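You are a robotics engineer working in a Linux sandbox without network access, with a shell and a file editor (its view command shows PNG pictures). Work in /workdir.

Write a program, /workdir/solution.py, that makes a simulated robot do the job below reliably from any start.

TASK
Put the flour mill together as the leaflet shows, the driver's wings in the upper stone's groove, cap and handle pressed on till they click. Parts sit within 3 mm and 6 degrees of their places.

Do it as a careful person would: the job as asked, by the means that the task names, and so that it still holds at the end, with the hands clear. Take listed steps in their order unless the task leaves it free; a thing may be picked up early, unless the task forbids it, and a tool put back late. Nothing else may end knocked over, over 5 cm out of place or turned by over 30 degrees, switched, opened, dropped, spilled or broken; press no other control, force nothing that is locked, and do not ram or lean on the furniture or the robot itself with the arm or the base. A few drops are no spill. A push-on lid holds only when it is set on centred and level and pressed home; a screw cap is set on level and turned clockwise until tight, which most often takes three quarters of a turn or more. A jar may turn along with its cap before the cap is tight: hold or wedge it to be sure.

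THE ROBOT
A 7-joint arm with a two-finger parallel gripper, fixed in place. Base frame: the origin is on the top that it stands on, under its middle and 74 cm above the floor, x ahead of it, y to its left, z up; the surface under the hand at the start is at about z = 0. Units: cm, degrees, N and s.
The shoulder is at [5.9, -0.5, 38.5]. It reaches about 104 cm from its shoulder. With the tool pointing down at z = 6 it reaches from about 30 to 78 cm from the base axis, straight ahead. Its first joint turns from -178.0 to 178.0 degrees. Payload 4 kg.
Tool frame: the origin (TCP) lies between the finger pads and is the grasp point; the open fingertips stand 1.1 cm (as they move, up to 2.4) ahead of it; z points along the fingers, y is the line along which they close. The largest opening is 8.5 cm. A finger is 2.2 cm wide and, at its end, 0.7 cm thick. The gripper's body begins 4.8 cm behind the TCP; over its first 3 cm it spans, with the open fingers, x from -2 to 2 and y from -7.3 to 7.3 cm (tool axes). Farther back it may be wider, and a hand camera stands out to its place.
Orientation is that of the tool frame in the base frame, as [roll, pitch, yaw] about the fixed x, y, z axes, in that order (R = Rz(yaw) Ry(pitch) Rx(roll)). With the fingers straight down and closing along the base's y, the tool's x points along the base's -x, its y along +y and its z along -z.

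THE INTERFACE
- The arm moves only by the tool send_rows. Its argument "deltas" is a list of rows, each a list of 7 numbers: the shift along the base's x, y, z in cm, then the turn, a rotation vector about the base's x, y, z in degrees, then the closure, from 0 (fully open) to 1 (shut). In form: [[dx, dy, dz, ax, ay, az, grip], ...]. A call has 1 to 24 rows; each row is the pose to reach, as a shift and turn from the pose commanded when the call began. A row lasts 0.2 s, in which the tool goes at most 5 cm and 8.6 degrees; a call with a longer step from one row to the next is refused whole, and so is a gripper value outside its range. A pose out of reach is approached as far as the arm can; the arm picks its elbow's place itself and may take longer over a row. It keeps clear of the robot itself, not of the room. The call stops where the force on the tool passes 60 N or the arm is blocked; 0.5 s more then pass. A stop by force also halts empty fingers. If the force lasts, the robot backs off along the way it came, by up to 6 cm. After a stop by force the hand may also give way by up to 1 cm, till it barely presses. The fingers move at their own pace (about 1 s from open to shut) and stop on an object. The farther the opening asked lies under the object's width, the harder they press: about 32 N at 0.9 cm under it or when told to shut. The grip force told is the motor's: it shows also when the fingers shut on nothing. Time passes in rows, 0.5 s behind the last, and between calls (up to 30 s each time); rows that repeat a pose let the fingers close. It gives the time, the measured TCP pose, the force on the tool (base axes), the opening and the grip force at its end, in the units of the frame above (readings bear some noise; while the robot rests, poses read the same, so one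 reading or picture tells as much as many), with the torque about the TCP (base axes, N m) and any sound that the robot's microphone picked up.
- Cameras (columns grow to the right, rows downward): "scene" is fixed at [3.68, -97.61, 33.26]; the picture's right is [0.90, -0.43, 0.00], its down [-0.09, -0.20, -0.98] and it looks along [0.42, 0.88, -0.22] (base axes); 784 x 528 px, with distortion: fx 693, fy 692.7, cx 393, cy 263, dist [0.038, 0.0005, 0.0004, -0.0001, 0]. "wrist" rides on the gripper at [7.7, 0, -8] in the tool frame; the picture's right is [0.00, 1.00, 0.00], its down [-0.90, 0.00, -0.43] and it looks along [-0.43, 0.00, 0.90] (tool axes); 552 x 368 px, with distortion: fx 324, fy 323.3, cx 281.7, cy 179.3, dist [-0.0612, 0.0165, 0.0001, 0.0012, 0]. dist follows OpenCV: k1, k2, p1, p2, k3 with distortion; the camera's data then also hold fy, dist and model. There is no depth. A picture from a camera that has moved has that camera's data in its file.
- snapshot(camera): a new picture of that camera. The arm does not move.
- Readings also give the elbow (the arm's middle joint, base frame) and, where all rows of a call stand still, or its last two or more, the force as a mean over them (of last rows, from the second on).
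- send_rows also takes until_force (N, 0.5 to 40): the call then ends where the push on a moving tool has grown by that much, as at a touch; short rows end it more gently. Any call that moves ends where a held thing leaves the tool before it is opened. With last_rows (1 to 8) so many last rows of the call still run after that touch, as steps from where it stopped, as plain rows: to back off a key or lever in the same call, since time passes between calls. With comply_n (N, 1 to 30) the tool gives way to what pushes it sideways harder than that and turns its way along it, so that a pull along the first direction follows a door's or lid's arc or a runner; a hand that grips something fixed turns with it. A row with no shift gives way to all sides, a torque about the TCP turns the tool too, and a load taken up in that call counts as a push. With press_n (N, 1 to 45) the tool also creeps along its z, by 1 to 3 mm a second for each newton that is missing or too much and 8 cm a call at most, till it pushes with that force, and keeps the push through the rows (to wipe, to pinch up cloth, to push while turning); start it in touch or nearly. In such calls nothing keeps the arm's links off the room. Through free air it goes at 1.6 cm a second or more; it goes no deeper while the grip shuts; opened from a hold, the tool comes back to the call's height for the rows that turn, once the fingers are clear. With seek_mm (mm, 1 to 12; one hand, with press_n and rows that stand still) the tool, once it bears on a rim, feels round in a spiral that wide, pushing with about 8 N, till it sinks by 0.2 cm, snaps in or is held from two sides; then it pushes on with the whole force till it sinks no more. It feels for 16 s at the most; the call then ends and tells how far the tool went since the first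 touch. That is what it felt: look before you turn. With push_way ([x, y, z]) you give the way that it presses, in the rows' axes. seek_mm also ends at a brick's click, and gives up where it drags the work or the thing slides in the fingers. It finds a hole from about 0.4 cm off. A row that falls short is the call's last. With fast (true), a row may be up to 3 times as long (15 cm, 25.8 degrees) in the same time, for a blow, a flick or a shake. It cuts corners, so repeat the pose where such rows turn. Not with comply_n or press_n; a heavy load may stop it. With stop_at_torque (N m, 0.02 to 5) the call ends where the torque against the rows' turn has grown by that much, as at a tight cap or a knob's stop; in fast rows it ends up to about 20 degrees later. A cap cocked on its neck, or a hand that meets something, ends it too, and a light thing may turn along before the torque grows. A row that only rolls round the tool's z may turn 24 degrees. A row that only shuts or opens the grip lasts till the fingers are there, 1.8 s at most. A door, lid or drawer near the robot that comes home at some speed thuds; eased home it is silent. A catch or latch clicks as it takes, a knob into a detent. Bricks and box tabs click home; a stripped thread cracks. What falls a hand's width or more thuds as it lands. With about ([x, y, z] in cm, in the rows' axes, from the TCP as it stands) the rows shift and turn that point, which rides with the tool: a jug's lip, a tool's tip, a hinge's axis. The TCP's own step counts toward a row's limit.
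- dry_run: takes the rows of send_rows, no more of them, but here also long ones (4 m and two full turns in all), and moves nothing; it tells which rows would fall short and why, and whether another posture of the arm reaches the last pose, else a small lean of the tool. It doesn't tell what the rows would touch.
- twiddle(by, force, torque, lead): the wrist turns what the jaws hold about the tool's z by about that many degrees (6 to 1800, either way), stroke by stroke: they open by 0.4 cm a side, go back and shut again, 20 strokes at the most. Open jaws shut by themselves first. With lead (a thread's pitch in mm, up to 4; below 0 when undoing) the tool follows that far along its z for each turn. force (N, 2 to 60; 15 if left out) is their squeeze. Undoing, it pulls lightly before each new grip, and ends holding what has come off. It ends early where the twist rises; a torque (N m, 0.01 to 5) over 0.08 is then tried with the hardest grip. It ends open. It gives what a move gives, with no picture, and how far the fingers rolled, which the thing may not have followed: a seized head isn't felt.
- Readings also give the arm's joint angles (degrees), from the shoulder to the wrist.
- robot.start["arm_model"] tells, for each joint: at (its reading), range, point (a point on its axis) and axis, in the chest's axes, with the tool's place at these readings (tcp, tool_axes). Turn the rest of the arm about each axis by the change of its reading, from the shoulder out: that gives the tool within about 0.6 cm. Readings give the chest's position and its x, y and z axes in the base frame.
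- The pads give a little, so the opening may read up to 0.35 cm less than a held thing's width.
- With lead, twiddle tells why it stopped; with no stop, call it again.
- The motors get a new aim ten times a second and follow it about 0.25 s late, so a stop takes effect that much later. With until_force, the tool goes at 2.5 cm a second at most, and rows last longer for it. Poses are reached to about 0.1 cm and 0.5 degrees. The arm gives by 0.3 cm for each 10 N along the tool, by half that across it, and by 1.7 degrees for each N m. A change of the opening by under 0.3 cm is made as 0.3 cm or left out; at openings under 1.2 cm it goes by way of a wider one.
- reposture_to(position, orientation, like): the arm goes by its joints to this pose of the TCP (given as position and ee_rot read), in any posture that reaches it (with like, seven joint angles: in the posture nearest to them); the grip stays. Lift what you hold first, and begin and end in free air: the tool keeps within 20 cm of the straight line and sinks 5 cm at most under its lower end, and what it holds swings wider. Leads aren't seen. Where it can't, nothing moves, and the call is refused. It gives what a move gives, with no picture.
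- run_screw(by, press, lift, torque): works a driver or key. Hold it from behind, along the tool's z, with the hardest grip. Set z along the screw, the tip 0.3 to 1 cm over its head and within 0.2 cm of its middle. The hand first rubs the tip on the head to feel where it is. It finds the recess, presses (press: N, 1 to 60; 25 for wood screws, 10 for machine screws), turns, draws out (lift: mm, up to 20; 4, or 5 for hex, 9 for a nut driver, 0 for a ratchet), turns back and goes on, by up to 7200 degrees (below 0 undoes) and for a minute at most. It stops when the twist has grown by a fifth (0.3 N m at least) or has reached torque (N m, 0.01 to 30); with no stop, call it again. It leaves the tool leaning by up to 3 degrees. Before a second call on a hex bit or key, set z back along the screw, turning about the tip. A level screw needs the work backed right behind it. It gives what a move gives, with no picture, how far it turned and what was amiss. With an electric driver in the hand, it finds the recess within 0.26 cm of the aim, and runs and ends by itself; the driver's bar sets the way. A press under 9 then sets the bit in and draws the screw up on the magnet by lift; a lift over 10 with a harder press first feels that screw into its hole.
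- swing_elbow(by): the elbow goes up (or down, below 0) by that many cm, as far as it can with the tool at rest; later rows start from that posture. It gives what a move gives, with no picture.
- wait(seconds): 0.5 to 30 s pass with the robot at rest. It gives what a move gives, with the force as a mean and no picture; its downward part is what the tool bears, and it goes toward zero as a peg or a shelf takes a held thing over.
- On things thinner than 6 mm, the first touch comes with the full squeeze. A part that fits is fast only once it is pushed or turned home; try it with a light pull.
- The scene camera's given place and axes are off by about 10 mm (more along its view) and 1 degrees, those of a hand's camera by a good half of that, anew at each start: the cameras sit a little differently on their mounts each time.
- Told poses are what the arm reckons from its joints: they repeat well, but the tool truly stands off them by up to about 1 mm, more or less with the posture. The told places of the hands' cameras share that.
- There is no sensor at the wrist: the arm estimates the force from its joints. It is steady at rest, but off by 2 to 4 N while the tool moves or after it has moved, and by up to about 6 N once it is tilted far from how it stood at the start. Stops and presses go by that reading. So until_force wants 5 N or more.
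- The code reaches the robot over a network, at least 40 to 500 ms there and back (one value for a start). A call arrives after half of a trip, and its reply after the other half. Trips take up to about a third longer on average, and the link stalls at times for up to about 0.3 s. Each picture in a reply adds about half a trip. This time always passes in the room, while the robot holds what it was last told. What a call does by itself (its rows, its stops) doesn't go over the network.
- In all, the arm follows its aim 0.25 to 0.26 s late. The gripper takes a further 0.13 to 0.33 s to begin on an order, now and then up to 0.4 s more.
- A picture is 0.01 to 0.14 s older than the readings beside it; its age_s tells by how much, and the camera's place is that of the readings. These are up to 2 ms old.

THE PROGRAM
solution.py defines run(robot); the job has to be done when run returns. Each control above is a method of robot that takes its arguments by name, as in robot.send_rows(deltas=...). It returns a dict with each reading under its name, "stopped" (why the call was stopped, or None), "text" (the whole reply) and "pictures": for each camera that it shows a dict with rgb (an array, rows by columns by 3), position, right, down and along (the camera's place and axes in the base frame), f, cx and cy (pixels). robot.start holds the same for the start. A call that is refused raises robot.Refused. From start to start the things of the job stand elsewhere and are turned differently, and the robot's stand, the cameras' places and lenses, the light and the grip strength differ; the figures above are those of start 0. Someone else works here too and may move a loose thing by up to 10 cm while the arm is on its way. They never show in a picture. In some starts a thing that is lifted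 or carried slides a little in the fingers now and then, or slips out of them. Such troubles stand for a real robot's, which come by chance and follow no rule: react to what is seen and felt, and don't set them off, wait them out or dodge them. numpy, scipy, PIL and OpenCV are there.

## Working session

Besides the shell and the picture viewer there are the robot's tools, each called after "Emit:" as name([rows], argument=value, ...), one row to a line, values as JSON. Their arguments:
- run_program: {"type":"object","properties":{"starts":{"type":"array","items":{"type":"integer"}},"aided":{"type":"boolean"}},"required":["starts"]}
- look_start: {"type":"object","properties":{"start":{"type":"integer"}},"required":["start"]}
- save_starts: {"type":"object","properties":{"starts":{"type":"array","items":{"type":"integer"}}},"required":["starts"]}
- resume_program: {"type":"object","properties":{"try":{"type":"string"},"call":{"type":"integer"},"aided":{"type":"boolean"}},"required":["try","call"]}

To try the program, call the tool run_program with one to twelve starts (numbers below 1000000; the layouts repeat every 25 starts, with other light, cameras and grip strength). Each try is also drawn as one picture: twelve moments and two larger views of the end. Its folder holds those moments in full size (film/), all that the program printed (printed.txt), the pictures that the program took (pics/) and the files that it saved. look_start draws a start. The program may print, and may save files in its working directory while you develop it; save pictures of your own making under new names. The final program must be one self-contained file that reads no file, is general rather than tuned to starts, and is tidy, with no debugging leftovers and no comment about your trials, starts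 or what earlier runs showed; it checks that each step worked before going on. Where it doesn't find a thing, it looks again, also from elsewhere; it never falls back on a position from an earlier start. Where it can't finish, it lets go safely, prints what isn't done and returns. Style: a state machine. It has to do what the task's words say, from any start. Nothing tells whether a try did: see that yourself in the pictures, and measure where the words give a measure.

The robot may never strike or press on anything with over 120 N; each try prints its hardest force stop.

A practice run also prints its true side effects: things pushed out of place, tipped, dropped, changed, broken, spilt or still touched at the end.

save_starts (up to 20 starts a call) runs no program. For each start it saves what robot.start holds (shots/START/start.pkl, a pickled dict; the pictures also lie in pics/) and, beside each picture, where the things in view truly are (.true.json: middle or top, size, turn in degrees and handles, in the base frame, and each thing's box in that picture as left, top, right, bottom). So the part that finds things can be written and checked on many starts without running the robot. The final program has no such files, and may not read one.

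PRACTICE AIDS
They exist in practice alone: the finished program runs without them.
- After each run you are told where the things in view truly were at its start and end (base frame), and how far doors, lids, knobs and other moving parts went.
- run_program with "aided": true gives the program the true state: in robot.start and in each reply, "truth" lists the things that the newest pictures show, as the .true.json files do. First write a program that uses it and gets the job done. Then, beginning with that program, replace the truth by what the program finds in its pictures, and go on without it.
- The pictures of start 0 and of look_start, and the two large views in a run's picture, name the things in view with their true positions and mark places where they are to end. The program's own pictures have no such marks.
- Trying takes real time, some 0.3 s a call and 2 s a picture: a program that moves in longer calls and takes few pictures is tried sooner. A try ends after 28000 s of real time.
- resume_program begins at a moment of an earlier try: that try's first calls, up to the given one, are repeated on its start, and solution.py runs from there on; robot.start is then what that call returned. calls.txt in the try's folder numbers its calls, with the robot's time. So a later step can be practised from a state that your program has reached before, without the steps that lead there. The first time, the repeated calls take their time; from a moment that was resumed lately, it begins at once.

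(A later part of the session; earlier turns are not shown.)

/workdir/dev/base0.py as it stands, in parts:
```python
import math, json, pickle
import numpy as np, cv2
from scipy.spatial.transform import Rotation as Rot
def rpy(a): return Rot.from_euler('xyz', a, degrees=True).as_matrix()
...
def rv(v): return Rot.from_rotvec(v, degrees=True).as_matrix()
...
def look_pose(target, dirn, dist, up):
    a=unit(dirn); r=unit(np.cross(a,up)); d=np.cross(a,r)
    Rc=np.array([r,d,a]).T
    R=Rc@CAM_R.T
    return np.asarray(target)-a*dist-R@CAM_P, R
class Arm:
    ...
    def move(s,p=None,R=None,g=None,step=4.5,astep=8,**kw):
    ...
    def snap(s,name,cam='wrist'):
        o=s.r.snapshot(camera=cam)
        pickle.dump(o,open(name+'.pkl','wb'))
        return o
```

View /workdir/tmp/m.png

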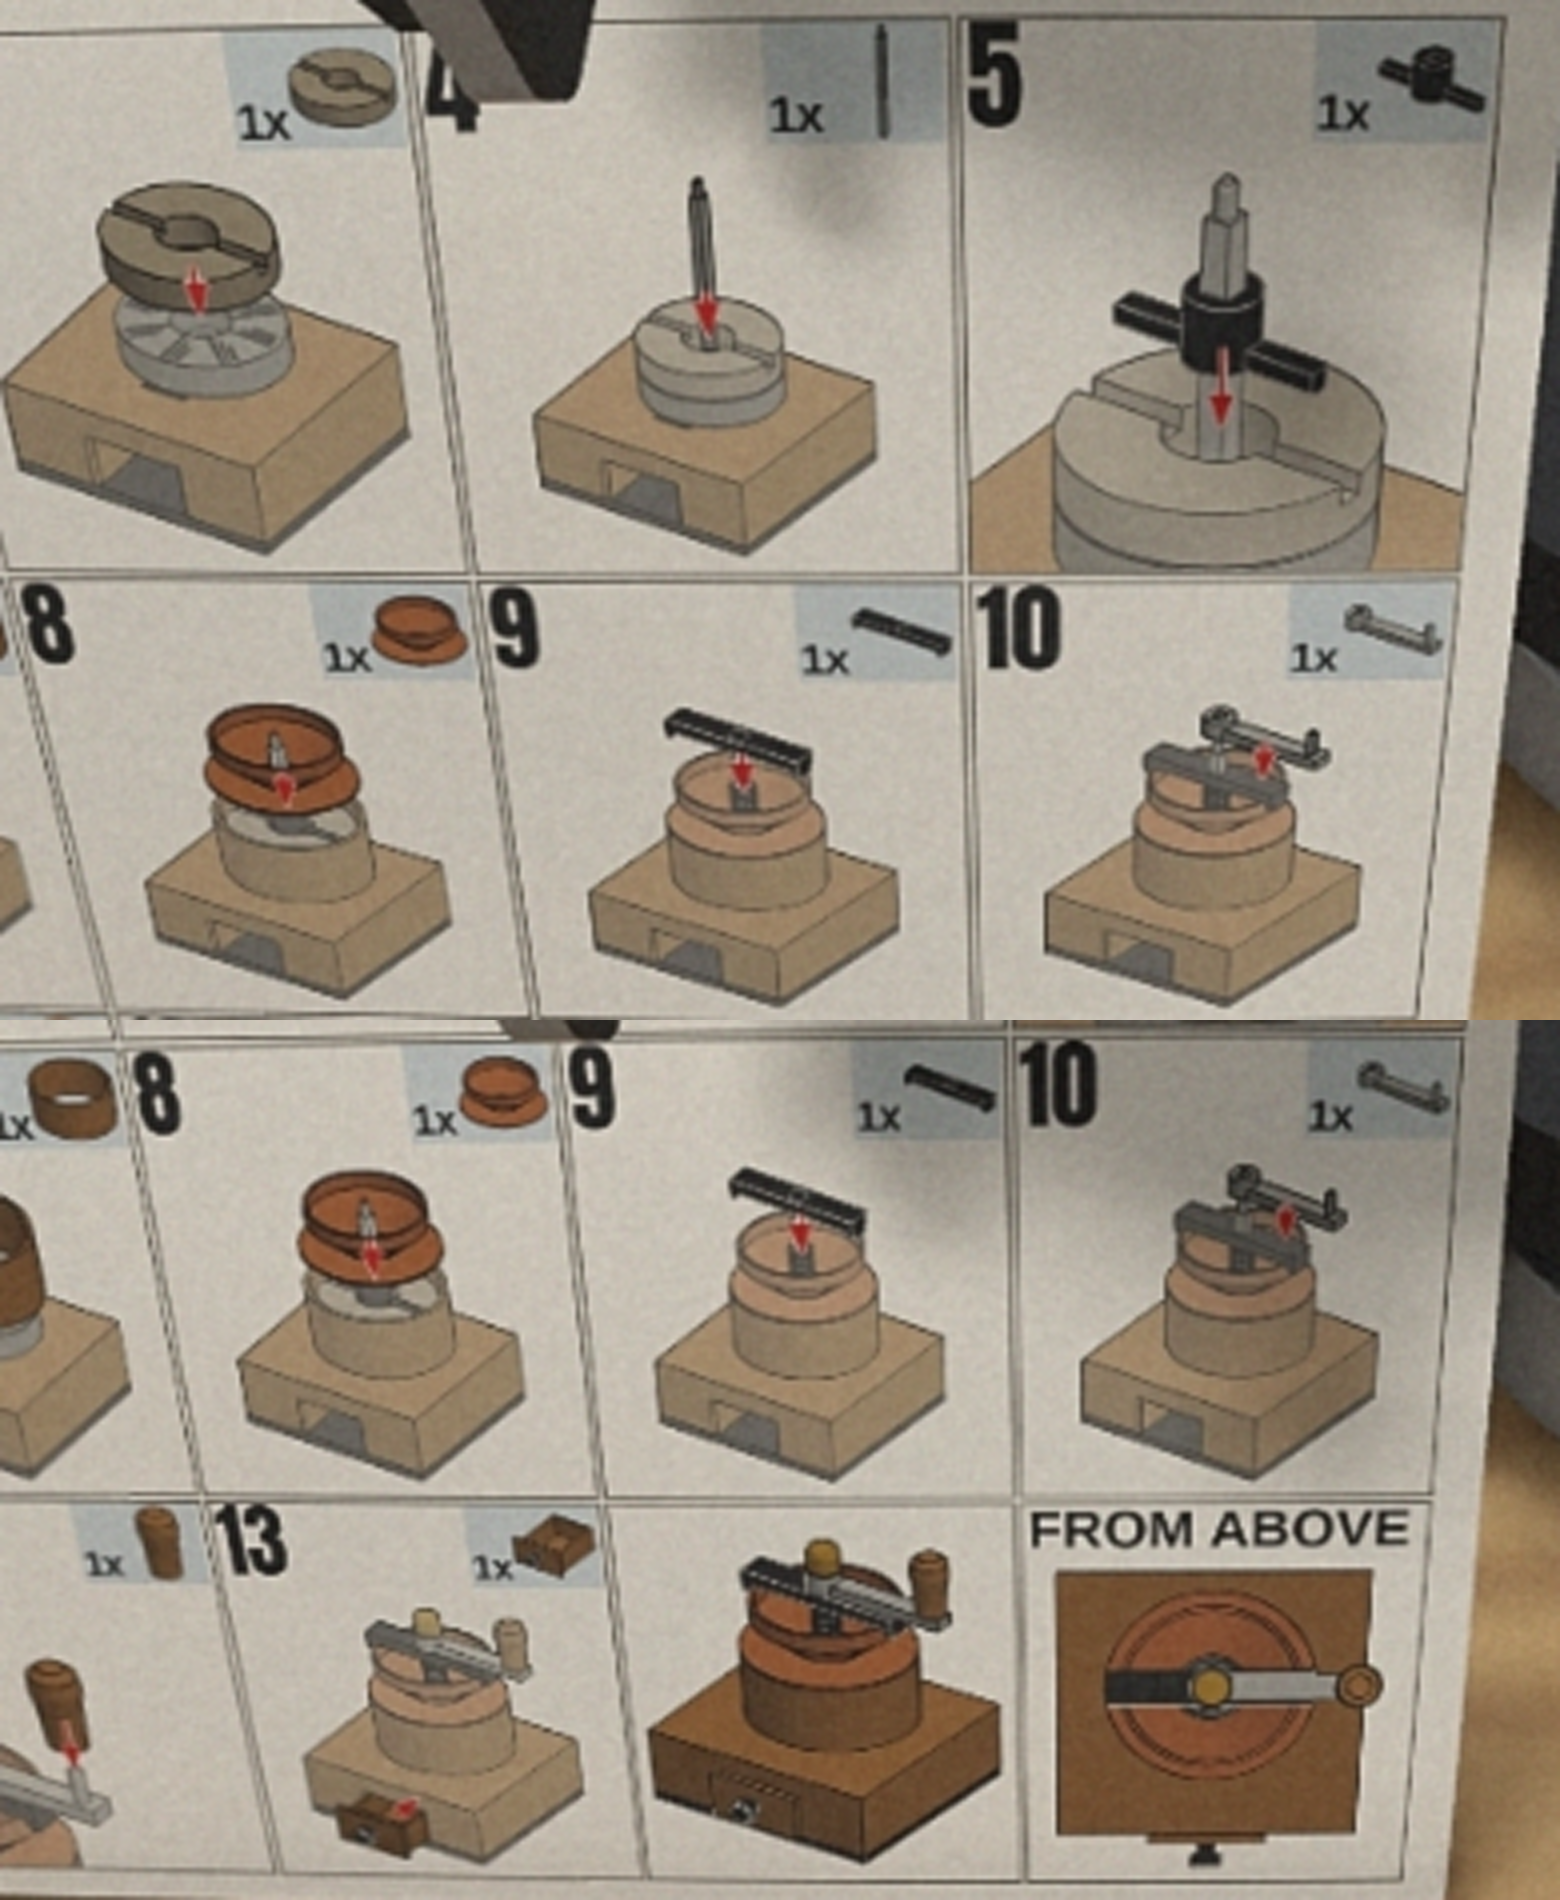

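View /workdir/runs/004_start3/film.png

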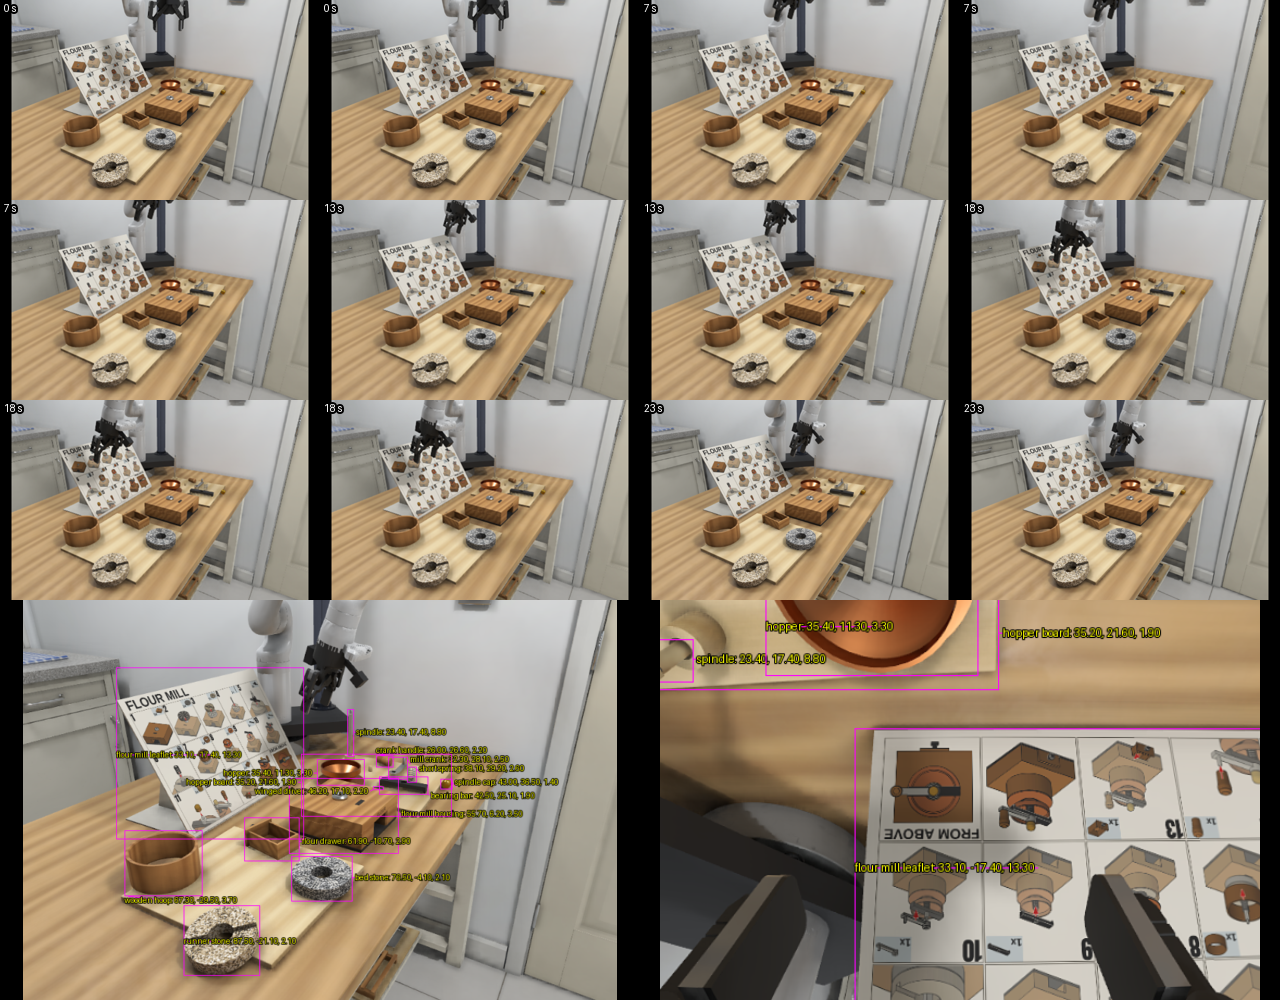

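```bash
cd /workdir; cat >> dev/base0.py <<'E'

SH=np.array([6.0,0,38.48]); L1=42.08; L2=31.44; L3=30.95
def ik(p,R):
    w=p-R[:,2]*L3-SH; d=np.linalg.norm(w)
    c=(d*d-L1*L1-L2*L2)/(2*L1*L2)
    if abs(c)>1: return None
    q4=math.acos(c); q1=math.atan2(w[1],w[0])
    q2=math.atan2(math.hypot(w[0],w[1]),w[2])-math.atan2(L2*math.sin(q4),L1+L2*math.cos(q4))
    F=rv([0,0,math.degrees(q1)])@rv([0,math.degrees(q2+q4),0])
    a,b,c=Rot.from_matrix(F.T@R@np.diag([-1,-1,1.])).as_euler('ZYZ',degrees=True)
    return np.array([math.degrees(q1),math.degrees(q2),0,math.degrees(q4),-a,b,c])
def okq(q): return q is not None and 8<q[3]<143 and abs(q[4])<150 and q[5]<114 and abs(q[6])<165
def params(p,R):
    az=math.degrees(math.atan2(p[1],p[0]-6)); M=rv([0,0,-az])@R
    z=M[:,2]; ax=np.cross([0,0,-1.],z); s=np.linalg.norm(ax)
    t=ax/max(s,1e-9)*math.degrees(math.atan2(s,-z[2]))
    x=(rv(-t)@M)[:,0]
    return np.array([az,math.hypot(p[0]-6,p[1]),p[2],t[0],t[1],math.degrees(math.atan2(x[1],x[0]))])
def pose(v):
    A=rv([0,0,v[0]])
    return A@np.array([v[1],0,v[2]])+[6,0,0], A@rv([v[3],v[4],0])@rv([0,0,v[5]])@np.diag([1,-1,-1.])
def follow(s,path,**kw):
    pts=[(s.p,s.R)]
    for i,(p,R) in enumerate(path):
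        nx=path[i+1] if i+1<len(path) else None
        if nx is None or np.linalg.norm(nx[0]-pts[-1][0])>4.8 or Rot.from_matrix(nx[1]@pts[-1][1].T).magnitude()>math.radians(8.3): pts.append((p,R))
    pts=pts[1:]
    while pts:
        ch=pts[:20]; pts=pts[20:]
        rows=[list(p-s.p)+list(Rot.from_matrix(R@s.R.T).as_rotvec(degrees=True))+[s.g] for p,R in ch]
        s.last=s.r.send_rows(deltas=rows,**kw)
        s.p,s.R=ch[-1]
        if s.last['stopped'] or np.linalg.norm(s.p-s.last['position'])>0.5:
            print('STOP',s.p,s.last['text']); s.p=np.array(s.last['position'],float); s.R=rpy(s.last['ee_rot']); return False
    return True
def travel(s,p,R,zs=30):
    a=params(s.p,s.R); b=params(p,R)
    q7=s.last['joint angles'][6]
    if abs(q7)>100 and a[5]*q7>0 and abs(a[5])>120: a[5]-=360*np.sign(a[5])
    a1=a.copy(); a1[2]=max(zs,a[2]); b1=b.copy(); b1[2]=max(zs,b[2])
    path=[]
    for u,v in ((a,a1),(a1,b1),(b1,b)):
        path+=[pose(u+(v-u)*t) for t in np.linspace(0,1,150)[1:]]
    return follow(s,path)
def view(target,az,el,dist,roll=0):
    d=-np.array([math.cos(math.radians(az))*math.cos(math.radians(el)),math.sin(math.radians(az))*math.cos(math.radians(el)),math.sin(math.radians(el))])
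    h=np.array([math.cos(math.radians(az)),math.sin(math.radians(az)),0])
    up=rv(d*roll)@(h*math.sin(math.radians(el))-np.array([0,0,math.cos(math.radians(el))]))
    return look_pose(target,d,dist,up)
E
cat > dev/ex2.py <<'E'
def run(robot):
    A=Arm(robot)
    T={t['name']:t for t in robot.start['truth']}
    print(ik(A.p,A.R),params(A.p,A.R))
    A.move(A.p+[0,0,4])
    print(A.last['pictures'].keys())
    def shots(name,dist,views,zs=20,z=None):
        c=np.array(T[name]['centre'],float)
        if z is not None: c[2]=z
        first=True
        for az,el in views:
            p,R=view(c,az,el,dist)
            q=ik(p,R)
            if not okq(q): print('skip',name,az,el,q); continue
            travel(A,p,R,34 if first else zs); first=False
            A.snap(name.split()[-1 if 'stone' not in name else 0]+f'_{az}_{el}')
    if T['flour mill housing']['yaw']>90:
        shots('spindle',14,[(0,60),(90,60),(45,40),(90,35)],22,z=15)
        shots('winged driver',13.5,[(135,85),(135,55),(45,55),(-45,55),(90,45)])
        shots('bearing bar',15,[(135,85),(135,50),(45,50),(-45,55),(45,35)])
        shots('mill crank',15,[(45,85),(135,50),(45,50),(-45,55),(45,35)])
        shots('crank handle',13.5,[(45,85),(90,45),(-90,45),(0,50)])
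        shots('spindle cap',13.5,[(45,85),(90,40),(0,50)])
        shots('short spring',15,[(90,85),(90,45),(0,50)],z=4)
        shots('hopper',18,[(45,85),(45,50),(90,45),(0,55),(45,35)])
        shots('flour mill housing',22,[(45,85),(45,50),(135,50),(45,30),(-45,50)],z=5)
        shots('flour drawer',17,[(45,85),(45,50),(-50,50),(130,55),(-90,50)])
    else:
        shots('bed stone',16,[(-45,85),(-45,55),(45,55),(-135,50)])
        shots('runner stone',16,[(-45,85),(-53,50),(37,55),(-143,50)])
        shots('wooden hoop',19,[(-45,85),(-45,55),(0,55),(-100,50)])
        shots('flour drawer',17,[(-45,85),(-53,45),(-143,50),(-90,40)])
        shots('flour mill housing',15,[(-45,85),(-45,50),(-135,50),(-45,35)],z=7)
        cam=robot.start['pictures']['scene']
        c=cam['position']+cam['along']*36
        print(c)
        yaw=math.degrees(math.atan2(cam['along'][1],cam['along'][0]))
        c[2]-=8
        for dy in (180,90):
            R=rv([0,0,yaw+dy])@np.diag([1,-1,-1.])
            print(ik(c,R))
            travel(A,c,R,34)
            for g in ((0,0.3,0.6,0.8,1) if dy==180 else (0,)):
                A.g=g; A.last=robot.send_rows(deltas=[[0,0,0,0,0,0,g]]*3); print(g,A.last['grip_width'],A.last['t'])
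                A.snap(f'grip_{dy}_{g}','scene')
                if dy==180: A.snap(f'gripw_{dy}_{g}')
E
cat dev/base0.py dev/ex2.py > solution.py
```

```text
(no output)
```

Emit:
run_program(starts=[5,2], aided=true)

```text
start 5: the program ran to its end; ended at 45 s after 79 calls; force stops 0; side effects: none; picture: runs/005_start5/film.png
truly, at the start (base frame, cm): flour mill housing middle [53.0, 10.9, 3.5], turned 137.0 degrees; bed stone middle [76.9, 6.9, 2.1], turned -51.0 degrees; runner stone middle [90.3, -4.1, 2.1], turned 45.0 degrees; wooden hoop middle [72.1, -19.6, 3.7], turned -131.0 degrees; flour drawer middle [63.7, -7.5, 2.9], turned -51.0 degrees; spindle middle [23.0, 25.1, 8.8], turned 135.0 degrees; winged driver middle [42.8, 25.1, 2.2], turned 135.0 degrees; short spring middle [25.6, 34.5, 2.6], turned -125.0 degrees; hopper middle [34.6, 18.4, 3.3], turned 135.0 degrees; bearing bar middle [46.5, 31.3, 1.9], turned 135.0 degrees; mill crank middle [32.5, 35.4, 2.5], turned 135.0 degrees; crank handle middle [43.7, 40.4, 2.2], turned -178.0 degrees; spindle cap middle [34.4, 41.6, 2.0], turned -129.0 degrees; flour mill leaflet middle [36.4, -11.3, 13.3], turned 137.0 degrees; hopper board middle [35.0, 28.6, 1.9], turned 135.0 degrees
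truly, at the end (base frame, cm): flour mill housing middle [53.0, 10.9, 3.5], turned 137.0 degrees; bed stone middle [76.9, 6.9, 2.1], turned -51.0 degrees; runner stone middle [90.3, -4.1, 2.1], turned 45.0 degrees; wooden hoop middle [72.1, -19.6, 3.7], turned -131.0 degrees; flour drawer middle [63.7, -7.5, 2.9], turned -51.0 degrees; spindle middle [23.0, 25.1, 8.8], turned 135.0 degrees; winged driver middle [42.8, 25.1, 2.2], turned 135.0 degrees; short spring middle [25.6, 34.5, 2.6], turned -125.0 degrees; hopper middle [34.6, 18.4, 3.3], turned 135.0 degrees; bearing bar middle [46.5, 31.3, 1.9], turned 135.0 degrees; mill crank middle [32.5, 35.4, 2.5], turned 135.0 degrees; crank handle middle [43.7, 40.4, 2.2], turned -178.0 degrees; spindle cap middle [34.4, 41.6, 2.0], turned -129.0 degrees; hopper board middle [35.0, 28.6, 1.9], turned 135.0 degrees
truly, parts that move: bakery box right front ear turns from 90 (shut) to 0 (open) degrees: -0 at the start, -0 to -0 on the way, -0 at the end; bakery box front wall turns from 90 (shut) to 0 (open) degrees: 0 at the start, 0 to 0 on the way, 0 at the end
]
chest position: [0.02, -0.01, 38.48]
chest axes: [[1.0, 0.0, 0.0], [0.0, 1.0, 0.0], [0.0, 0.0, 1.0]]
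STOP [64.73904883 -6.46095117 10.10560561] t: 42.0
position: [43.56, 40.31, 29.76]
ee_rot: [-179.3, 18.6, -87.0]
contact_force: [-1.2, -0.1, 2.0]
wrist_torque: [-0.12, -0.04, -0.16]
grip_width: 8.51
grasp_force: 0.1
joint angles: [11.4, 90.3, -129.2, 88.6, 94.5, 110.7, 175.1]
elbow: [47.6, 6.81, 38.68]
out of reach, approached as far as the arm can: row 1 (row 1: joint 7 at its end (1 is at the shoulder); short by 2.8 cm and 8.0 degrees)
joints allow a turn about the tool's z of: [350.0, 0.0]
chest position: [0.02, -0.01, 38.48]
chest axes: [[1.0, 0.0, 0.0], [0.0, 1.0, 0.0], [0.0, 0.0, 1.0]]
STOP [64.64453586 -8.62565401 10.10560561] t: 43.0
position: [43.56, 40.31, 29.76]
ee_rot: [-179.3, 18.6, -87.0]
contact_force: [-1.2, -0.1, 1.9]
wrist_torque: [-0.12, -0.03, -0.15]
grip_width: 8.51
grasp_force: 0.0
joint angles: [11.4, 90.3, -129.2, 88.6, 94.5, 110.7, 175.1]
elbow: [47.6, 6.81, 38.68]
out of reach, approached as far as the arm can: row 1 (row 1: joint 7 at its end (1 is at the shoulder); short by 4.7 cm and 4.0 degrees)
joints allow a turn about the tool's z of: [350.0, 0.0]
chest position: [0.02, -0.01, 38.48]
chest axes: [[1.0, 0.0, 0.0], [0.0, 1.0, 0.0], [0.0, 0.0, 1.0]]
STOP [61.73994908 10.70478038 23.20966443] t: 44.0
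position: [43.56, 40.31, 29.76]
ee_rot: [-179.3, 18.6, -87.0]
contact_force: [-1.3, -0.1, 1.9]
wrist_torque: [-0.12, -0.04, -0.16]
grip_width: 8.51
grasp_force: 0.0
joint angles: [11.4, 90.3, -129.2, 88.6, 94.5, 110.7, 175.1]
elbow: [47.6, 6.81, 38.68]
out of reach, approached as far as the arm can: row 1 (row 1: joint 7 at its end (1 is at the shoulder); short by 1.8 cm and 8.0 degrees)
joints allow a turn about the tool's z of: [350.0, 0.0]
chest position: [0.02, -0.01, 38.48]
chest axes: [[1.0, 0.0, 0.0], [0.0, 1.0, 0.0], [0.0, 0.0, 1.0]]
STOP [63.7        -8.96943695 10.10560561] t: 45.0
position: [43.67, 40.24, 29.75]
ee_rot: [-179.3, 18.6, -87.0]
contact_force: [-2.5, -1.3, 3.0]
wrist_torque: [-0.07, -0.27, -0.26]
grip_width: 8.51
grasp_force: 0.1
joint angles: [10.8, 89.7, -128.1, 88.4, 93.7, 109.6, 175.2]
elbow: [47.61, 6.31, 39.19]
out of reach, approached as far as the arm can: row 1 (row 1: joint 7 at its end (1 is at the shoulder); short by 4.6 cm and 1.0 degrees)
joints allow a turn about the tool's z of: [350.0, 0.0]
chest position: [0.02, -0.01, 38.48]
chest axes: [[1.0, 0.0, 0.0], [0.0, 1.0, 0.0], [0.0, 0.0, 1.0]]

start 2: the program ran to its end; ended at 33 s after 56 calls; force stops 0; side effects: none; picture: runs/005_start2/film.png
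truly, at the start (base frame, cm): flour mill housing middle [53.6, -11.7, 3.5], turned 49.0 degrees; bed stone middle [48.0, -32.6, 2.1], turned -168.0 degrees; runner stone middle [29.7, -42.8, 2.1], turned -53.0 degrees; wooden hoop middle [16.5, -22.4, 3.4], turned -32.0 degrees; flour drawer middle [36.0, -20.3, 2.9], turned 37.0 degrees; spindle middle [67.5, 19.4, 8.8], turned 45.0 degrees; winged driver middle [67.5, -0.4, 2.2], turned 45.0 degrees; short spring middle [78.1, 6.0, 2.6], turned 117.0 degrees; hopper middle [60.8, 7.8, 3.3], turned 45.0 degrees; bearing bar middle [73.8, -4.0, 1.9], turned 45.0 degrees; mill crank middle [81.1, 11.6, 2.5], turned 147.0 degrees; crank handle middle [71.2, 10.2, 2.2], turned 46.0 degrees; spindle cap middle [87.5, 4.8, 2.0], turned 24.0 degrees; millstone board middle [33.9, -29.9, 0.5], turned 37.0 degrees; flour mill leaflet middle [34.0, 11.5, 13.3], turned 43.0 degrees; hopper board middle [71.1, 7.4, 1.9], turned 45.0 degrees
truly, at the end (base frame, cm): flour mill housing middle [53.6, -11.7, 3.5], turned 49.0 degrees; bed stone middle [48.0, -32.6, 2.1], turned -168.0 degrees; runner stone middle [29.7, -42.8, 2.1], turned -53.0 degrees; wooden hoop middle [16.5, -22.4, 3.4], turned -32.0 degrees; flour drawer middle [36.0, -20.3, 2.9], turned 37.0 degrees; spindle middle [67.5, 19.4, 8.8], turned 45.0 degrees; winged driver middle [67.5, -0.4, 2.2], turned 45.0 degrees; short spring middle [78.1, 6.0, 2.6], turned 117.0 degrees; hopper middle [60.8, 7.8, 3.3], turned 45.0 degrees; bearing bar middle [73.8, -4.0, 1.9], turned 45.0 degrees; mill crank middle [81.1, 11.6, 2.5], turned 147.0 degrees; crank handle middle [71.2, 10.2, 2.2], turned 46.0 degrees; spindle cap middle [87.5, 4.8, 2.0], turned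 24.0 degrees; millstone board middle [33.9, -29.9, 0.5], turned 37.0 degrees
7, 124.7, 99.2, -76.5, 116.9, -175.4]
elbow: [46.89, 4.01, 47.69]
out of reach, approached as far as the arm can: row 1 (row 1: joint 6, 7 at its end (1 is at the shoulder); short by 0.7 cm and 7.0 degrees)
joints allow a turn about the tool's z of: [0.0, -360.0]
chest position: [-0.01, 0.01, 38.49]
chest axes: [[1.0, 0.0, 0.0], [0.0, 1.0, 0.0], [0.0, 0.0, 1.0]]
STOP [ 54.76390552 -12.86390552  12.43260941] t: 19.7
position: [44.97, -25.53, 32.52]
ee_rot: [172.9, 4.3, 86.2]
contact_force: [2.3, 0.4, 0.4]
wrist_torque: [-0.12, 0.4, 0.08]
grip_width: 8.52
grasp_force: 0.0
joint angles: [7.6, 76.5, 124.5, 99.6, -76.6, 116.8, -175.4]
elbow: [46.89, 3.91, 47.81]
out of reach, approached as far as the arm can: row 1 (row 1: joint 6, 7 at its end (1 is at the shoulder); short by 1.1 cm and 7.0 degrees)
joints allow a turn about the tool's z of: [0.0, -360.0]
chest position: [-0.01, 0.01, 38.49]
chest axes: [[1.0, 0.0, 0.0], [0.0, 1.0, 0.0], [0.0, 0.0, 1.0]]
[ 24.0664 -63.4752  36.7144]
[-7.41125129e+01  5.54761004e+01  0.00000000e+00  3.93853621e+01
  3.18055468e-15  8.51385375e+01  4.08483225e+01]
STOP [ 31.15235718 -56.90809878  34.        ] t: 20.6
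position: [44.94, -25.58, 32.5]
ee_rot: [173.0, 4.3, 86.2]
contact_force: [2.3, -0.7, 0.2]
wrist_torque: [0.13, 0.45, 0.1]
grip_width: 8.52
grasp_force: 0.1
joint angles: [7.5, 76.5, 124.5, 99.6, -76.6, 116.8, -175.3]
elbow: [46.91, 3.81, 47.78]
out of reach, approached as far as the arm can: row 1 (row 1: joint 6, 7 at its end (1 is at the shoulder); short by 2.1 cm and 8.0 degrees)
joints allow a turn about the tool's z of: [0.0, -360.0]
chest position: [-0.01, 0.01, 38.49]
chest axes: [[1.0, 0.0, 0.0], [0.0, 1.0, 0.0], [0.0, 0.0, 1.0]]
0 8.52 21.8
0.3 5.92 23.7
0.6 3.44 25.7
0.8 1.73 27.5
1 0.0 29.3
[-7.41125129e+01  5.54761004e+01  0.00000000e+00  3.93853621e+01
  1.27222187e-14  8.51385375e+01  1.30848322e+02]
STOP [ 38.52525088 -46.8209435   34.        ] t: 30.3
position: [44.74, -25.6, 32.6]
ee_rot: [172.9, 4.3, 85.9]
contact_force: [1.8, -1.4, -1.1]
wrist_torque: [0.21, 0.34, 0.04]
grip_width: 0.0
grasp_force: 25.7
joint angles: [7.5, 76.3, 124.6, 99.8, -76.3, 116.8, -175.3]
elbow: [46.89, 3.77, 47.89]
out of reach, approached as far as the arm can: row 1 (row 1: joint 6, 7 at its end (1 is at the shoulder); short by 1.7 cm and 8.0 degrees)
joints allow a turn about the tool's z of: [0.0, -360.0]
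chest position: [-0.01, 0.01, 38.49]
chest axes: [[1.0, 0.0, 0.0], [0.0, 1.0, 0.0], [0.0, 0.0, 1.0]]
0 8.52 32.7
```

```bash
cd /workdir; head -5 runs/005_start5/printed.txt; sed -i 's/a\[5\]\*q7>0 and/a[5]*q7>0 and/' dev/base0.py; python3 - <<'E'
import re
s=open('/workdir/dev/base0.py').read()
s=s.replace("if abs(q7)>100 and a[5]*q7>0 and abs(a[5])>120: a[5]-=360*np.sign(a[5])","a[5]+=360*round((-q7-a[5])/360)")
s=s.replace("print('STOP',s.p,s.last['text']); s.p","print('STOP',s.p,s.last['joint angles'],s.last['stopped']); s.p")
open('/workdir/dev/base0.py','w').write(s)
E
grep -n -m3 -A9 STOP runs/005_start5/printed.txt | head -40; head -12 runs/005_start2/printed.txt
```

```text
[ 1.57311748e+01  1.31912127e+01  0.00000000e+00  1.03189238e+02
 -3.02388438e-02  6.37158070e+01 -1.64282238e+02] [1.57534230e+01 3.77166754e+01 3.45300000e+01 2.71497949e-02
 9.62439018e-02 1.64246577e+02]
dict_keys([])
STOP [26.14280677 23.80384423 34.88167785] t: 5.5
5:STOP [26.14280677 23.80384423 34.88167785] t: 5.5
6-position: [28.75, 22.55, 35.33]
7-ee_rot: [178.1, 2.3, -57.7]
8-contact_force: [0.1, -0.8, 0.9]
9-wrist_torque: [0.16, 0.05, -0.09]
10-grip_width: 8.51
11-grasp_force: 0.1
12-joint angles: [2.9, 74.7, -129.9, 109.0, 56.6, 117.5, 175.3]
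13-elbow: [46.49, 0.4, 50.09]
14-out of reach, approached as far as the arm can: row 18 (row 18: joint 6, 7 at its end (1 is at the shoulder); short by 0.9 cm and 8.0 degrees)
--
18:STOP [23.         23.79587261 19.75322511] t: 6.5
19-position: [28.65, 22.56, 35.32]
20-ee_rot: [178.1, 2.3, -57.3]
21-contact_force: [0.1, -0.7, 0.7]
22-wrist_torque: [0.15, 0.06, -0.1]
23-grip_width: 8.51
24-grasp_force: 0.2
25-joint angles: [3.0, 74.6, -129.9, 109.1, 56.5, 117.4, 175.5]
26-elbow: [46.48, 0.5, 50.09]
27-out of reach, approached as far as the arm can: row 1 (row 1: joint 6, 7 at its end (1 is at the shoulder); short by 0.7 cm and 8.0 degrees)
--
31:STOP [23.28299817 25.38299817 19.91260839] t: 7.5
32-position: [28.55, 22.62, 35.24]
33-ee_rot: [178.1, 2.3, -57.3]
34-contact_force: [0.8, -1.2, 1.5]
35-wrist_torque: [0.31, 0.27, -0.09]
36-grip_width: 8.51
37-grasp_force: 0.0
38-joint angles: [3.1, 74.6, -129.8, 109.2, 56.6, 117.2, 175.3]
39-elbow: [46.5, 0.6, 50.1]
40-out of reach, approached as far as the arm can: row 1 (row 1: joint 6, 7 at its end (1 is at the shoulder); short by 1.0 cm and 7.0 degrees)
[-2.41462817e+01  3.03852410e+01  0.00000000e+00  8.87558019e+01
 -1.27222187e-14  6.08589571e+01  1.55853718e+02] [-2.41462817e+01  4.87449895e+01  2.85200000e+01  7.84113865e-22
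  3.51511476e-22 -1.55853718e+02]
dict_keys([])
STOP [ 47.6707687  -27.09556227  34.        ] t: 4.5
position: [49.0, -23.97, 33.98]
ee_rot: [174.2, 5.2, 95.5]
contact_force: [1.2, -0.6, -0.4]
wrist_torque: [0.07, 0.32, 0.08]
grip_width: 8.52
grasp_force: 0.1
joint angles: [9.9, 75.4, 123.8, 92.4, -78.4, 117.3, -175.4]
```

```bash
cd /workdir; sed -i "s/            A.snap(name.split/            print(name,az,el,A.last['joint angles'],np.round(q[6]))\n            A.snap(name.split/" dev/ex2.py; sed -i 's/^import numpy as np, cv2/import numpy as np, cv2\nnp.set_printoptions(precision=2,suppress=True,linewidth=150)/' dev/base0.py; cat dev/base0.py dev/ex2.py > solution.py
```

```text
(no output)
```

Emit:
run_program(starts=[5,2])

```text
start 5: the program crashed; ended at 0 s after 0 calls; force stops 0; side effects: none; picture: runs/006_start5/film.png
truly, at the start (base frame, cm): flour mill housing middle [53.0, 10.9, 3.5], turned 137.0 degrees; bed stone middle [76.9, 6.9, 2.1], turned -51.0 degrees; runner stone middle [90.3, -4.1, 2.1], turned 45.0 degrees; wooden hoop middle [72.1, -19.6, 3.7], turned -131.0 degrees; flour drawer middle [63.7, -7.5, 2.9], turned -51.0 degrees; spindle middle [23.0, 25.1, 8.8], turned 135.0 degrees; winged driver middle [42.8, 25.1, 2.2], turned 135.0 degrees; short spring middle [25.6, 34.5, 2.6], turned -125.0 degrees; hopper middle [34.6, 18.4, 3.3], turned 135.0 degrees; bearing bar middle [46.5, 31.3, 1.9], turned 135.0 degrees; mill crank middle [32.5, 35.4, 2.5], turned 135.0 degrees; crank handle middle [43.7, 40.4, 2.2], turned -178.0 degrees; spindle cap middle [34.4, 41.6, 2.0], turned -129.0 degrees; flour mill leaflet middle [36.4, -11.3, 13.3], turned 137.0 degrees; hopper board middle [35.0, 28.6,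 1.9], turned 135.0 degrees
truly, at the end (base frame, cm): flour mill housing middle [53.0, 10.9, 3.5], turned 137.0 degrees; bed stone middle [76.9, 6.9, 2.1], turned -51.0 degrees; runner stone middle [90.3, -4.1, 2.1], turned 45.0 degrees; wooden hoop middle [72.1, -19.6, 3.7], turned -131.0 degrees; flour drawer middle [63.7, -7.5, 2.9], turned -51.0 degrees; spindle middle [23.0, 25.1, 8.8], turned 135.0 degrees; winged driver middle [42.8, 25.1, 2.2], turned 135.0 degrees; short spring middle [25.6, 34.5, 2.6], turned -125.0 degrees; hopper middle [34.6, 18.4, 3.3], turned 135.0 degrees; bearing bar middle [46.5, 31.3, 1.9], turned 135.0 degrees; mill crank middle [32.5, 35.4, 2.5], turned 135.0 degrees; crank handle middle [43.7, 40.4, 2.2], turned -178.0 degrees; spindle cap middle [34.4, 41.6, 2.0], turned -129.0 degrees; flour mill leaflet middle [36.4, -11.3, 13.3], turned 137.0 degrees; hopper board middle [35.0, 28.6, 1.9], turned 135.0 degrees
Traceback (most recent call last):
  File "solution.py", line 95, in run
    T={t['name']:t for t in robot.start['truth']}
                            ~~~~~~~~~~~^^^^^^^^^
KeyError: 'truth'

start 2: the program crashed; ended at 0 s after 0 calls; force stops 0; side effects: none; picture: runs/006_start2/film.png
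truly, at the start (base frame, cm): flour mill housing middle [53.6, -11.7, 3.5], turned 49.0 degrees; bed stone middle [48.0, -32.6, 2.1], turned -168.0 degrees; runner stone middle [29.7, -42.8, 2.1], turned -53.0 degrees; wooden hoop middle [16.5, -22.4, 3.4], turned -32.0 degrees; flour drawer middle [36.0, -20.3, 2.9], turned 37.0 degrees; spindle middle [67.5, 19.4, 8.8], turned 45.0 degrees; winged driver middle [67.5, -0.4, 2.2], turned 45.0 degrees; short spring middle [78.1, 6.0, 2.6], turned 117.0 degrees; hopper middle [60.8, 7.8, 3.3], turned 45.0 degrees; bearing bar middle [73.8, -4.0, 1.9], turned 45.0 degrees; mill crank middle [81.1, 11.6, 2.5], turned 147.0 degrees; crank handle middle [71.2, 10.2, 2.2], turned 46.0 degrees; spindle cap middle [87.5, 4.8, 2.0], turned 24.0 degrees; millstone board middle [33.9, -29.9, 0.5], turned 37.0 degrees; flour mill leaflet middle [34.0, 11.5, 13.3], turned 43.0 degrees; hopper board middle [71.1, 7.4, 1.9], turned 45.0 degrees
truly, at the end (base frame, cm): flour mill housing middle [53.6, -11.7, 3.5], turned 49.0 degrees; bed stone middle [48.0, -32.6, 2.1], turned -168.0 degrees; runner stone middle [29.7, -42.8, 2.1], turned -53.0 degrees; wooden hoop middle [16.5, -22.4, 3.4], turned -32.0 degrees; flour drawer middle [36.0, -20.3, 2.9], turned 37.0 degrees; spindle middle [67.5, 19.4, 8.8], turned 45.0 degrees; winged driver middle [67.5, -0.4, 2.2], turned 45.0 degrees; short spring middle [78.1, 6.0, 2.6], turned 117.0 degrees; hopper middle [60.8, 7.8, 3.3], turned 45.0 degrees; bearing bar middle [73.8, -4.0, 1.9], turned 45.0 degrees; mill crank middle [81.1, 11.6, 2.5], turned 147.0 degrees; crank handle middle [71.2, 10.2, 2.2], turned 46.0 degrees; spindle cap middle [87.5, 4.8, 2.0], turned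 24.0 degrees; millstone board middle [33.9, -29.9, 0.5], turned 37.0 degrees; flour mill leaflet middle [34.0, 11.5, 13.3], turned 43.0 degrees; hopper board middle [71.1, 7.4, 1.9], turned 45.0 degrees
Traceback (most recent call last):
  File "solution.py", line 95, in run
    T={t['name']:t for t in robot.start['truth']}
                            ~~~~~~~~~~~^^^^^^^^^
KeyError: 'truth'
```

Emit:
run_program(starts=[5,2], aided=true)

```text
start 5: the program ran to its end; ended at 45 s after 79 calls; force stops 0; side effects: none; picture: runs/007_start5/film.png
truly, at the start (base frame, cm): flour mill housing middle [53.0, 10.9, 3.5], turned 137.0 degrees; bed stone middle [76.9, 6.9, 2.1], turned -51.0 degrees; runner stone middle [90.3, -4.1, 2.1], turned 45.0 degrees; wooden hoop middle [72.1, -19.6, 3.7], turned -131.0 degrees; flour drawer middle [63.7, -7.5, 2.9], turned -51.0 degrees; spindle middle [23.0, 25.1, 8.8], turned 135.0 degrees; winged driver middle [42.8, 25.1, 2.2], turned 135.0 degrees; short spring middle [25.6, 34.5, 2.6], turned -125.0 degrees; hopper middle [34.6, 18.4, 3.3], turned 135.0 degrees; bearing bar middle [46.5, 31.3, 1.9], turned 135.0 degrees; mill crank middle [32.5, 35.4, 2.5], turned 135.0 degrees; crank handle middle [43.7, 40.4, 2.2], turned -178.0 degrees; spindle cap middle [34.4, 41.6, 2.0], turned -129.0 degrees; flour mill leaflet middle [36.4, -11.3, 13.3], turned 137.0 degrees; hopper board middle [35.0, 28.6, 1.9], turned 135.0 degrees
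truly, at the end (base frame, cm): flour mill housing middle [53.0, 10.9, 3.5], turned 137.0 degrees; bed stone middle [76.9, 6.9, 2.1], turned -51.0 degrees; runner stone middle [90.3, -4.1, 2.1], turned 45.0 degrees; wooden hoop middle [72.1, -19.6, 3.7], turned -131.0 degrees; flour drawer middle [63.7, -7.5, 2.9], turned -51.0 degrees; spindle middle [23.0, 25.1, 8.8], turned 135.0 degrees; winged driver middle [42.8, 25.1, 2.2], turned 135.0 degrees; short spring middle [25.6, 34.5, 2.6], turned -125.0 degrees; hopper middle [34.6, 18.4, 3.3], turned 135.0 degrees; bearing bar middle [46.5, 31.3, 1.9], turned 135.0 degrees; mill crank middle [32.5, 35.4, 2.5], turned 135.0 degrees; crank handle middle [43.7, 40.4, 2.2], turned -178.0 degrees; spindle cap middle [34.4, 41.6, 2.0], turned -129.0 degrees; hopper board middle [35.0, 28.6, 1.9], turned 135.0 degrees
truly, parts that move: bakery box right front ear turns from 90 (shut) to 0 (open) degrees: -0 at the start, -0 to -0 on the way, -0 at the end; bakery box front wall turns from 90 (shut) to 0 (open) degrees: 0 at the start, 0 to 0 on the way, 0 at the end
5    0.    137.53 -137.59   21.    178.69]
STOP [28.76 36.72 34.  ] [9.8, 87.5, -125.4, 87.1, 90.8, 106.7, 175.4] None
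short spring 90 45 [9.8, 87.5, -125.4, 87.1, 90.8, 106.7, 175.4] -16.0
STOP [25.78 34.5   9.67] [10.1, 88.0, -126.1, 87.5, 91.3, 107.5, 175.2] None
short spring 0 50 [10.1, 88.0, -126.1, 87.5, 91.3, 107.5, 175.2] 35.0
skip hopper 45 85 [  24.75   39.62    0.    151.37 -166.4    31.03  172.65]
STOP [36.09 19.89 15.09] [10.2, 87.7, -125.9, 87.1, 91.2, 107.8, 175.2] None
hopper 45 50 [10.2, 87.7, -125.9, 87.1, 91.2, 107.8, 175.2] -7.0
STOP [36.8  24.58 22.  ] [10.2, 87.7, -125.9, 87.1, 91.2, 107.8, 175.2] None
hopper 90 45 [10.2, 87.7, -125.9, 87.1, 91.2, 107.8, 175.2] -25.0
STOP [36.01 18.4  11.43] [10.2, 87.7, -125.9, 87.1, 91.2, 107.8, 175.2] None
hopper 0 55 [10.2, 87.7, -125.9, 87.1, 91.2, 107.8, 175.2] 20.0
STOP [37.5  21.3  10.45] [10.2, 87.7, -125.9, 87.1, 91.2, 107.8, 175.2] None
hopper 45 35 [10.2, 87.7, -125.9, 87.1, 91.2, 107.8, 175.2] -5.0
STOP [51.24  9.14 16.73] [10.2, 87.7, -125.9, 87.1, 91.2, 107.8, 175.2] None
flour mill housing 45 85 [10.2, 87.7, -125.9, 87.1, 91.2, 107.8, 175.2] -89.0
STOP [56.31 14.21 16.04] [10.2, 87.7, -125.9, 87.1, 91.2, 107.8, 175.2] None
flour mill housing 45 50 [10.2, 87.7, -125.9, 87.1, 91.2, 107.8, 175.2] -22.0
STOP [49.41 22.67 23.37] [10.2, 87.7, -125.9, 87.1, 91.2, 107.8, 175.2] None
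flour mill housing 135 50 [10.2, 87.7, -125.9, 87.1, 91.2, 107.8, 175.2] -85.0
STOP [58.78 16.68 13.77] [10.2, 87.7, -125.9, 87.1, 91.2, 107.8, 175.2] None
flour mill housing 45 30 [10.2, 87.7, -125.9, 87.1, 91.2, 107.8, 175.2] -21.0
STOP [56.31  7.59 16.04] [10.2, 87.7, -125.9, 87.1, 91.2, 107.8, 175.2] None
flour mill housing -45 50 [10.2, 87.7, -125.9, 87.1, 91.2, 107.8, 175.2] 40.0
STOP [61.63 -9.57 15.69] [10.2, 87.7, -125.9, 87.1, 91.2, 107.8, 175.2] None
flour drawer 45 85 [10.2, 87.7, -125.9, 87.1, 91.2, 107.8, 175.2] -97.0
STOP [64.74 -6.46 10.11] [10.2, 87.7, -125.9, 87.1, 91.2, 107.8, 175.2] None
flour drawer 45 50 [10.2, 87.7, -125.9, 87.1, 91.2, 107.8, 175.2] -41.0
STOP [64.64 -8.63 10.11] [9.8, 87.9, -126.0, 86.9, 90.8, 107.8, 175.5] None
flour drawer -50 50 [9.8, 87.9, -126.0, 86.9, 90.8, 107.8, 175.5] 33.0
STOP [61.74 10.62 23.33] [9.9, 87.9, -126.0, 86.9, 90.8, 107.8, 175.5] None
flour drawer 130 55 [9.9, 87.9, -126.0, 86.9, 90.8, 107.8, 175.5] -124.0
STOP [63.7  -8.97 10.11] [10.7, 89.1, -128.1, 86.9, 92.5, 109.9, 175.7] None
flour drawer -90 50 [10.7, 89.1, -128.1, 86.9, 92.5, 109.9, 175.7] 63.0

start 2: the program ran to its end; ended at 33 s after 56 calls; force stops 0; side effects: none; picture: runs/007_start2/film.png
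truly, at the start (base frame, cm): flour mill housing middle [53.6, -11.7, 3.5], turned 49.0 degrees; bed stone middle [48.0, -32.6, 2.1], turned -168.0 degrees; runner stone middle [29.7, -42.8, 2.1], turned -53.0 degrees; wooden hoop middle [16.5, -22.4, 3.4], turned -32.0 degrees; flour drawer middle [36.0, -20.3, 2.9], turned 37.0 degrees; spindle middle [67.5, 19.4, 8.8], turned 45.0 degrees; winged driver middle [67.5, -0.4, 2.2], turned 45.0 degrees; short spring middle [78.1, 6.0, 2.6], turned 117.0 degrees; hopper middle [60.8, 7.8, 3.3], turned 45.0 degrees; bearing bar middle [73.8, -4.0, 1.9], turned 45.0 degrees; mill crank middle [81.1, 11.6, 2.5], turned 147.0 degrees; crank handle middle [71.2, 10.2, 2.2], turned 46.0 degrees; spindle cap middle [87.5, 4.8, 2.0], turned 24.0 degrees; millstone board middle [33.9, -29.9, 0.5], turned 37.0 degrees; flour mill leaflet middle [34.0, 11.5, 13.3], turned 43.0 degrees; hopper board middle [71.1, 7.4, 1.9], turned 45.0 degrees
truly, at the end (base frame, cm): flour mill housing middle [53.6, -11.7, 3.5], turned 49.0 degrees; bed stone middle [48.0, -32.6, 2.1], turned -168.0 degrees; runner stone middle [29.7, -42.8, 2.1], turned -53.0 degrees; wooden hoop middle [16.5, -22.4, 3.4], turned -32.0 degrees; flour drawer middle [36.0, -20.3, 2.9], turned 37.0 degrees; spindle middle [67.5, 19.4, 8.8], turned 45.0 degrees; winged driver middle [67.5, -0.4, 2.2], turned 45.0 degrees; short spring middle [78.1, 6.0, 2.6], turned 117.0 degrees; hopper middle [60.8, 7.8, 3.3], turned 45.0 degrees; bearing bar middle [73.8, -4.0, 1.9], turned 45.0 degrees; mill crank middle [81.1, 11.6, 2.5], turned 147.0 degrees; crank handle middle [71.2, 10.2, 2.2], turned 46.0 degrees; spindle cap middle [87.5, 4.8, 2.0], turned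 24.0 degrees; millstone board middle [33.9, -29.9, 0.5], turned 37.0 degrees
] [9.2, 75.8, 124.0, 94.2, -78.5, 117.3, -175.3] None
runner stone -53 50 [9.2, 75.8, 124.0, 94.2, -78.5, 117.3, -175.3] -6.0
STOP [ 29.91 -42.64   8.59] [8.3, 76.7, 124.4, 94.8, -78.6, 117.4, -175.4] None
runner stone 37 55 [8.3, 76.7, 124.4, 94.8, -78.6, 117.4, -175.4] -77.0
STOP [ 36.19 -38.45  24.3 ] [8.3, 76.7, 124.4, 95.0, -78.4, 117.3, -175.5] None
runner stone -143 50 [8.3, 76.7, 124.4, 95.0, -78.4, 117.3, -175.5] 55.0
skip wooden hoop -45 85 [ -86.03   48.28    0.    167.97 -163.31   53.19  151.  ]
STOP [ 17.9  -23.8   24.55] [7.9, 76.3, 124.2, 95.2, -78.2, 117.5, -175.5] None
wooden hoop -45 55 [7.9, 76.3, 124.2, 95.2, -78.2, 117.5, -175.5] -10.0
STOP [ 18.48 -22.4   12.34] [7.8, 76.6, 124.3, 97.3, -77.3, 116.9, -175.5] None
wooden hoop 0 55 [7.8, 76.6, 124.3, 97.3, -77.3, 116.9, -175.5] -27.0
STOP [ 20.9  -27.2   22.48] [7.7, 76.7, 124.3, 97.9, -77.0, 116.8, -175.3] None
wooden hoop -100 50 [7.7, 76.7, 124.3, 97.9, -77.0, 116.8, -175.3] 14.0
skip flour drawer -45 85 [ -27.53   42.32    0.    147.71  167.94   30.21 -174.04]
STOP [ 37.26 -21.97  24.64] [7.6, 76.6, 124.5, 97.9, -76.8, 116.8, -175.5] None
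flour drawer -53 45 [7.6, 76.6, 124.5, 97.9, -76.8, 116.8, -175.5] 9.0
STOP [ 38.27 -22.78  24.18] [7.7, 76.6, 124.5, 98.1, -76.7, 116.8, -175.3] None
flour drawer -143 50 [7.7, 76.6, 124.5, 98.1, -76.7, 116.8, -175.3] 45.0
STOP [ 37.78 -23.61  22.47] [7.5, 76.5, 124.3, 98.3, -76.7, 116.9, -175.6] None
flour drawer -90 40 [7.5, 76.5, 124.3, 98.3, -76.7, 116.9, -175.6] 23.0
STOP [51.41 -9.51 15.04] [7.4, 76.9, 125.2, 99.0, -77.1, 117.5, -175.5] None
flour mill housing -45 85 [7.4, 76.9, 125.2, 99.0, -77.1, 117.5, -175.5] 115.0
STOP [ 53.73 -11.83  12.67] [7.4, 76.8, 125.1, 99.1, -77.0, 117.5, -175.3] None
flour mill housing -45 50 [7.4, 76.8, 125.1, 99.1, -77.0, 117.5, -175.3] 22.0
STOP [ 51.21 -16.71  24.16] [7.5, 76.9, 125.1, 99.4, -76.9, 117.4, -175.1] None
flour mill housing -135 50 [7.5, 76.9, 125.1, 99.4, -76.9, 117.4, -175.1] 88.0
STOP [ 54.76 -12.86  12.43] [7.6, 77.0, 125.1, 99.7, -76.8, 117.3, -175.5] None
flour mill housing -45 35 [7.6, 77.0, 125.1, 99.7, -76.8, 117.3, -175.5] 19.0
[ 24.07 -63.48  36.71]
[-74.11  55.48   0.    39.39   0.    85.14  40.85]
STOP [ 31.16 -56.89  34.  ] [7.4, 76.9, 125.0, 99.6, -76.8, 117.3, -175.4] None
0 8.52 22.1
0.3 5.92 23.9
0.6 3.44 25.7
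0.8 1.73 27.4
1 0.0 29.3
[-74.11  55.48   0.    39.39   0.    85.14 130.85]
STOP [ 38.52 -46.82  34.  ] [7.2, 76.5, 124.9, 100.1, -76.9, 117.2, -175.3] None
0 8.52 32.6
```

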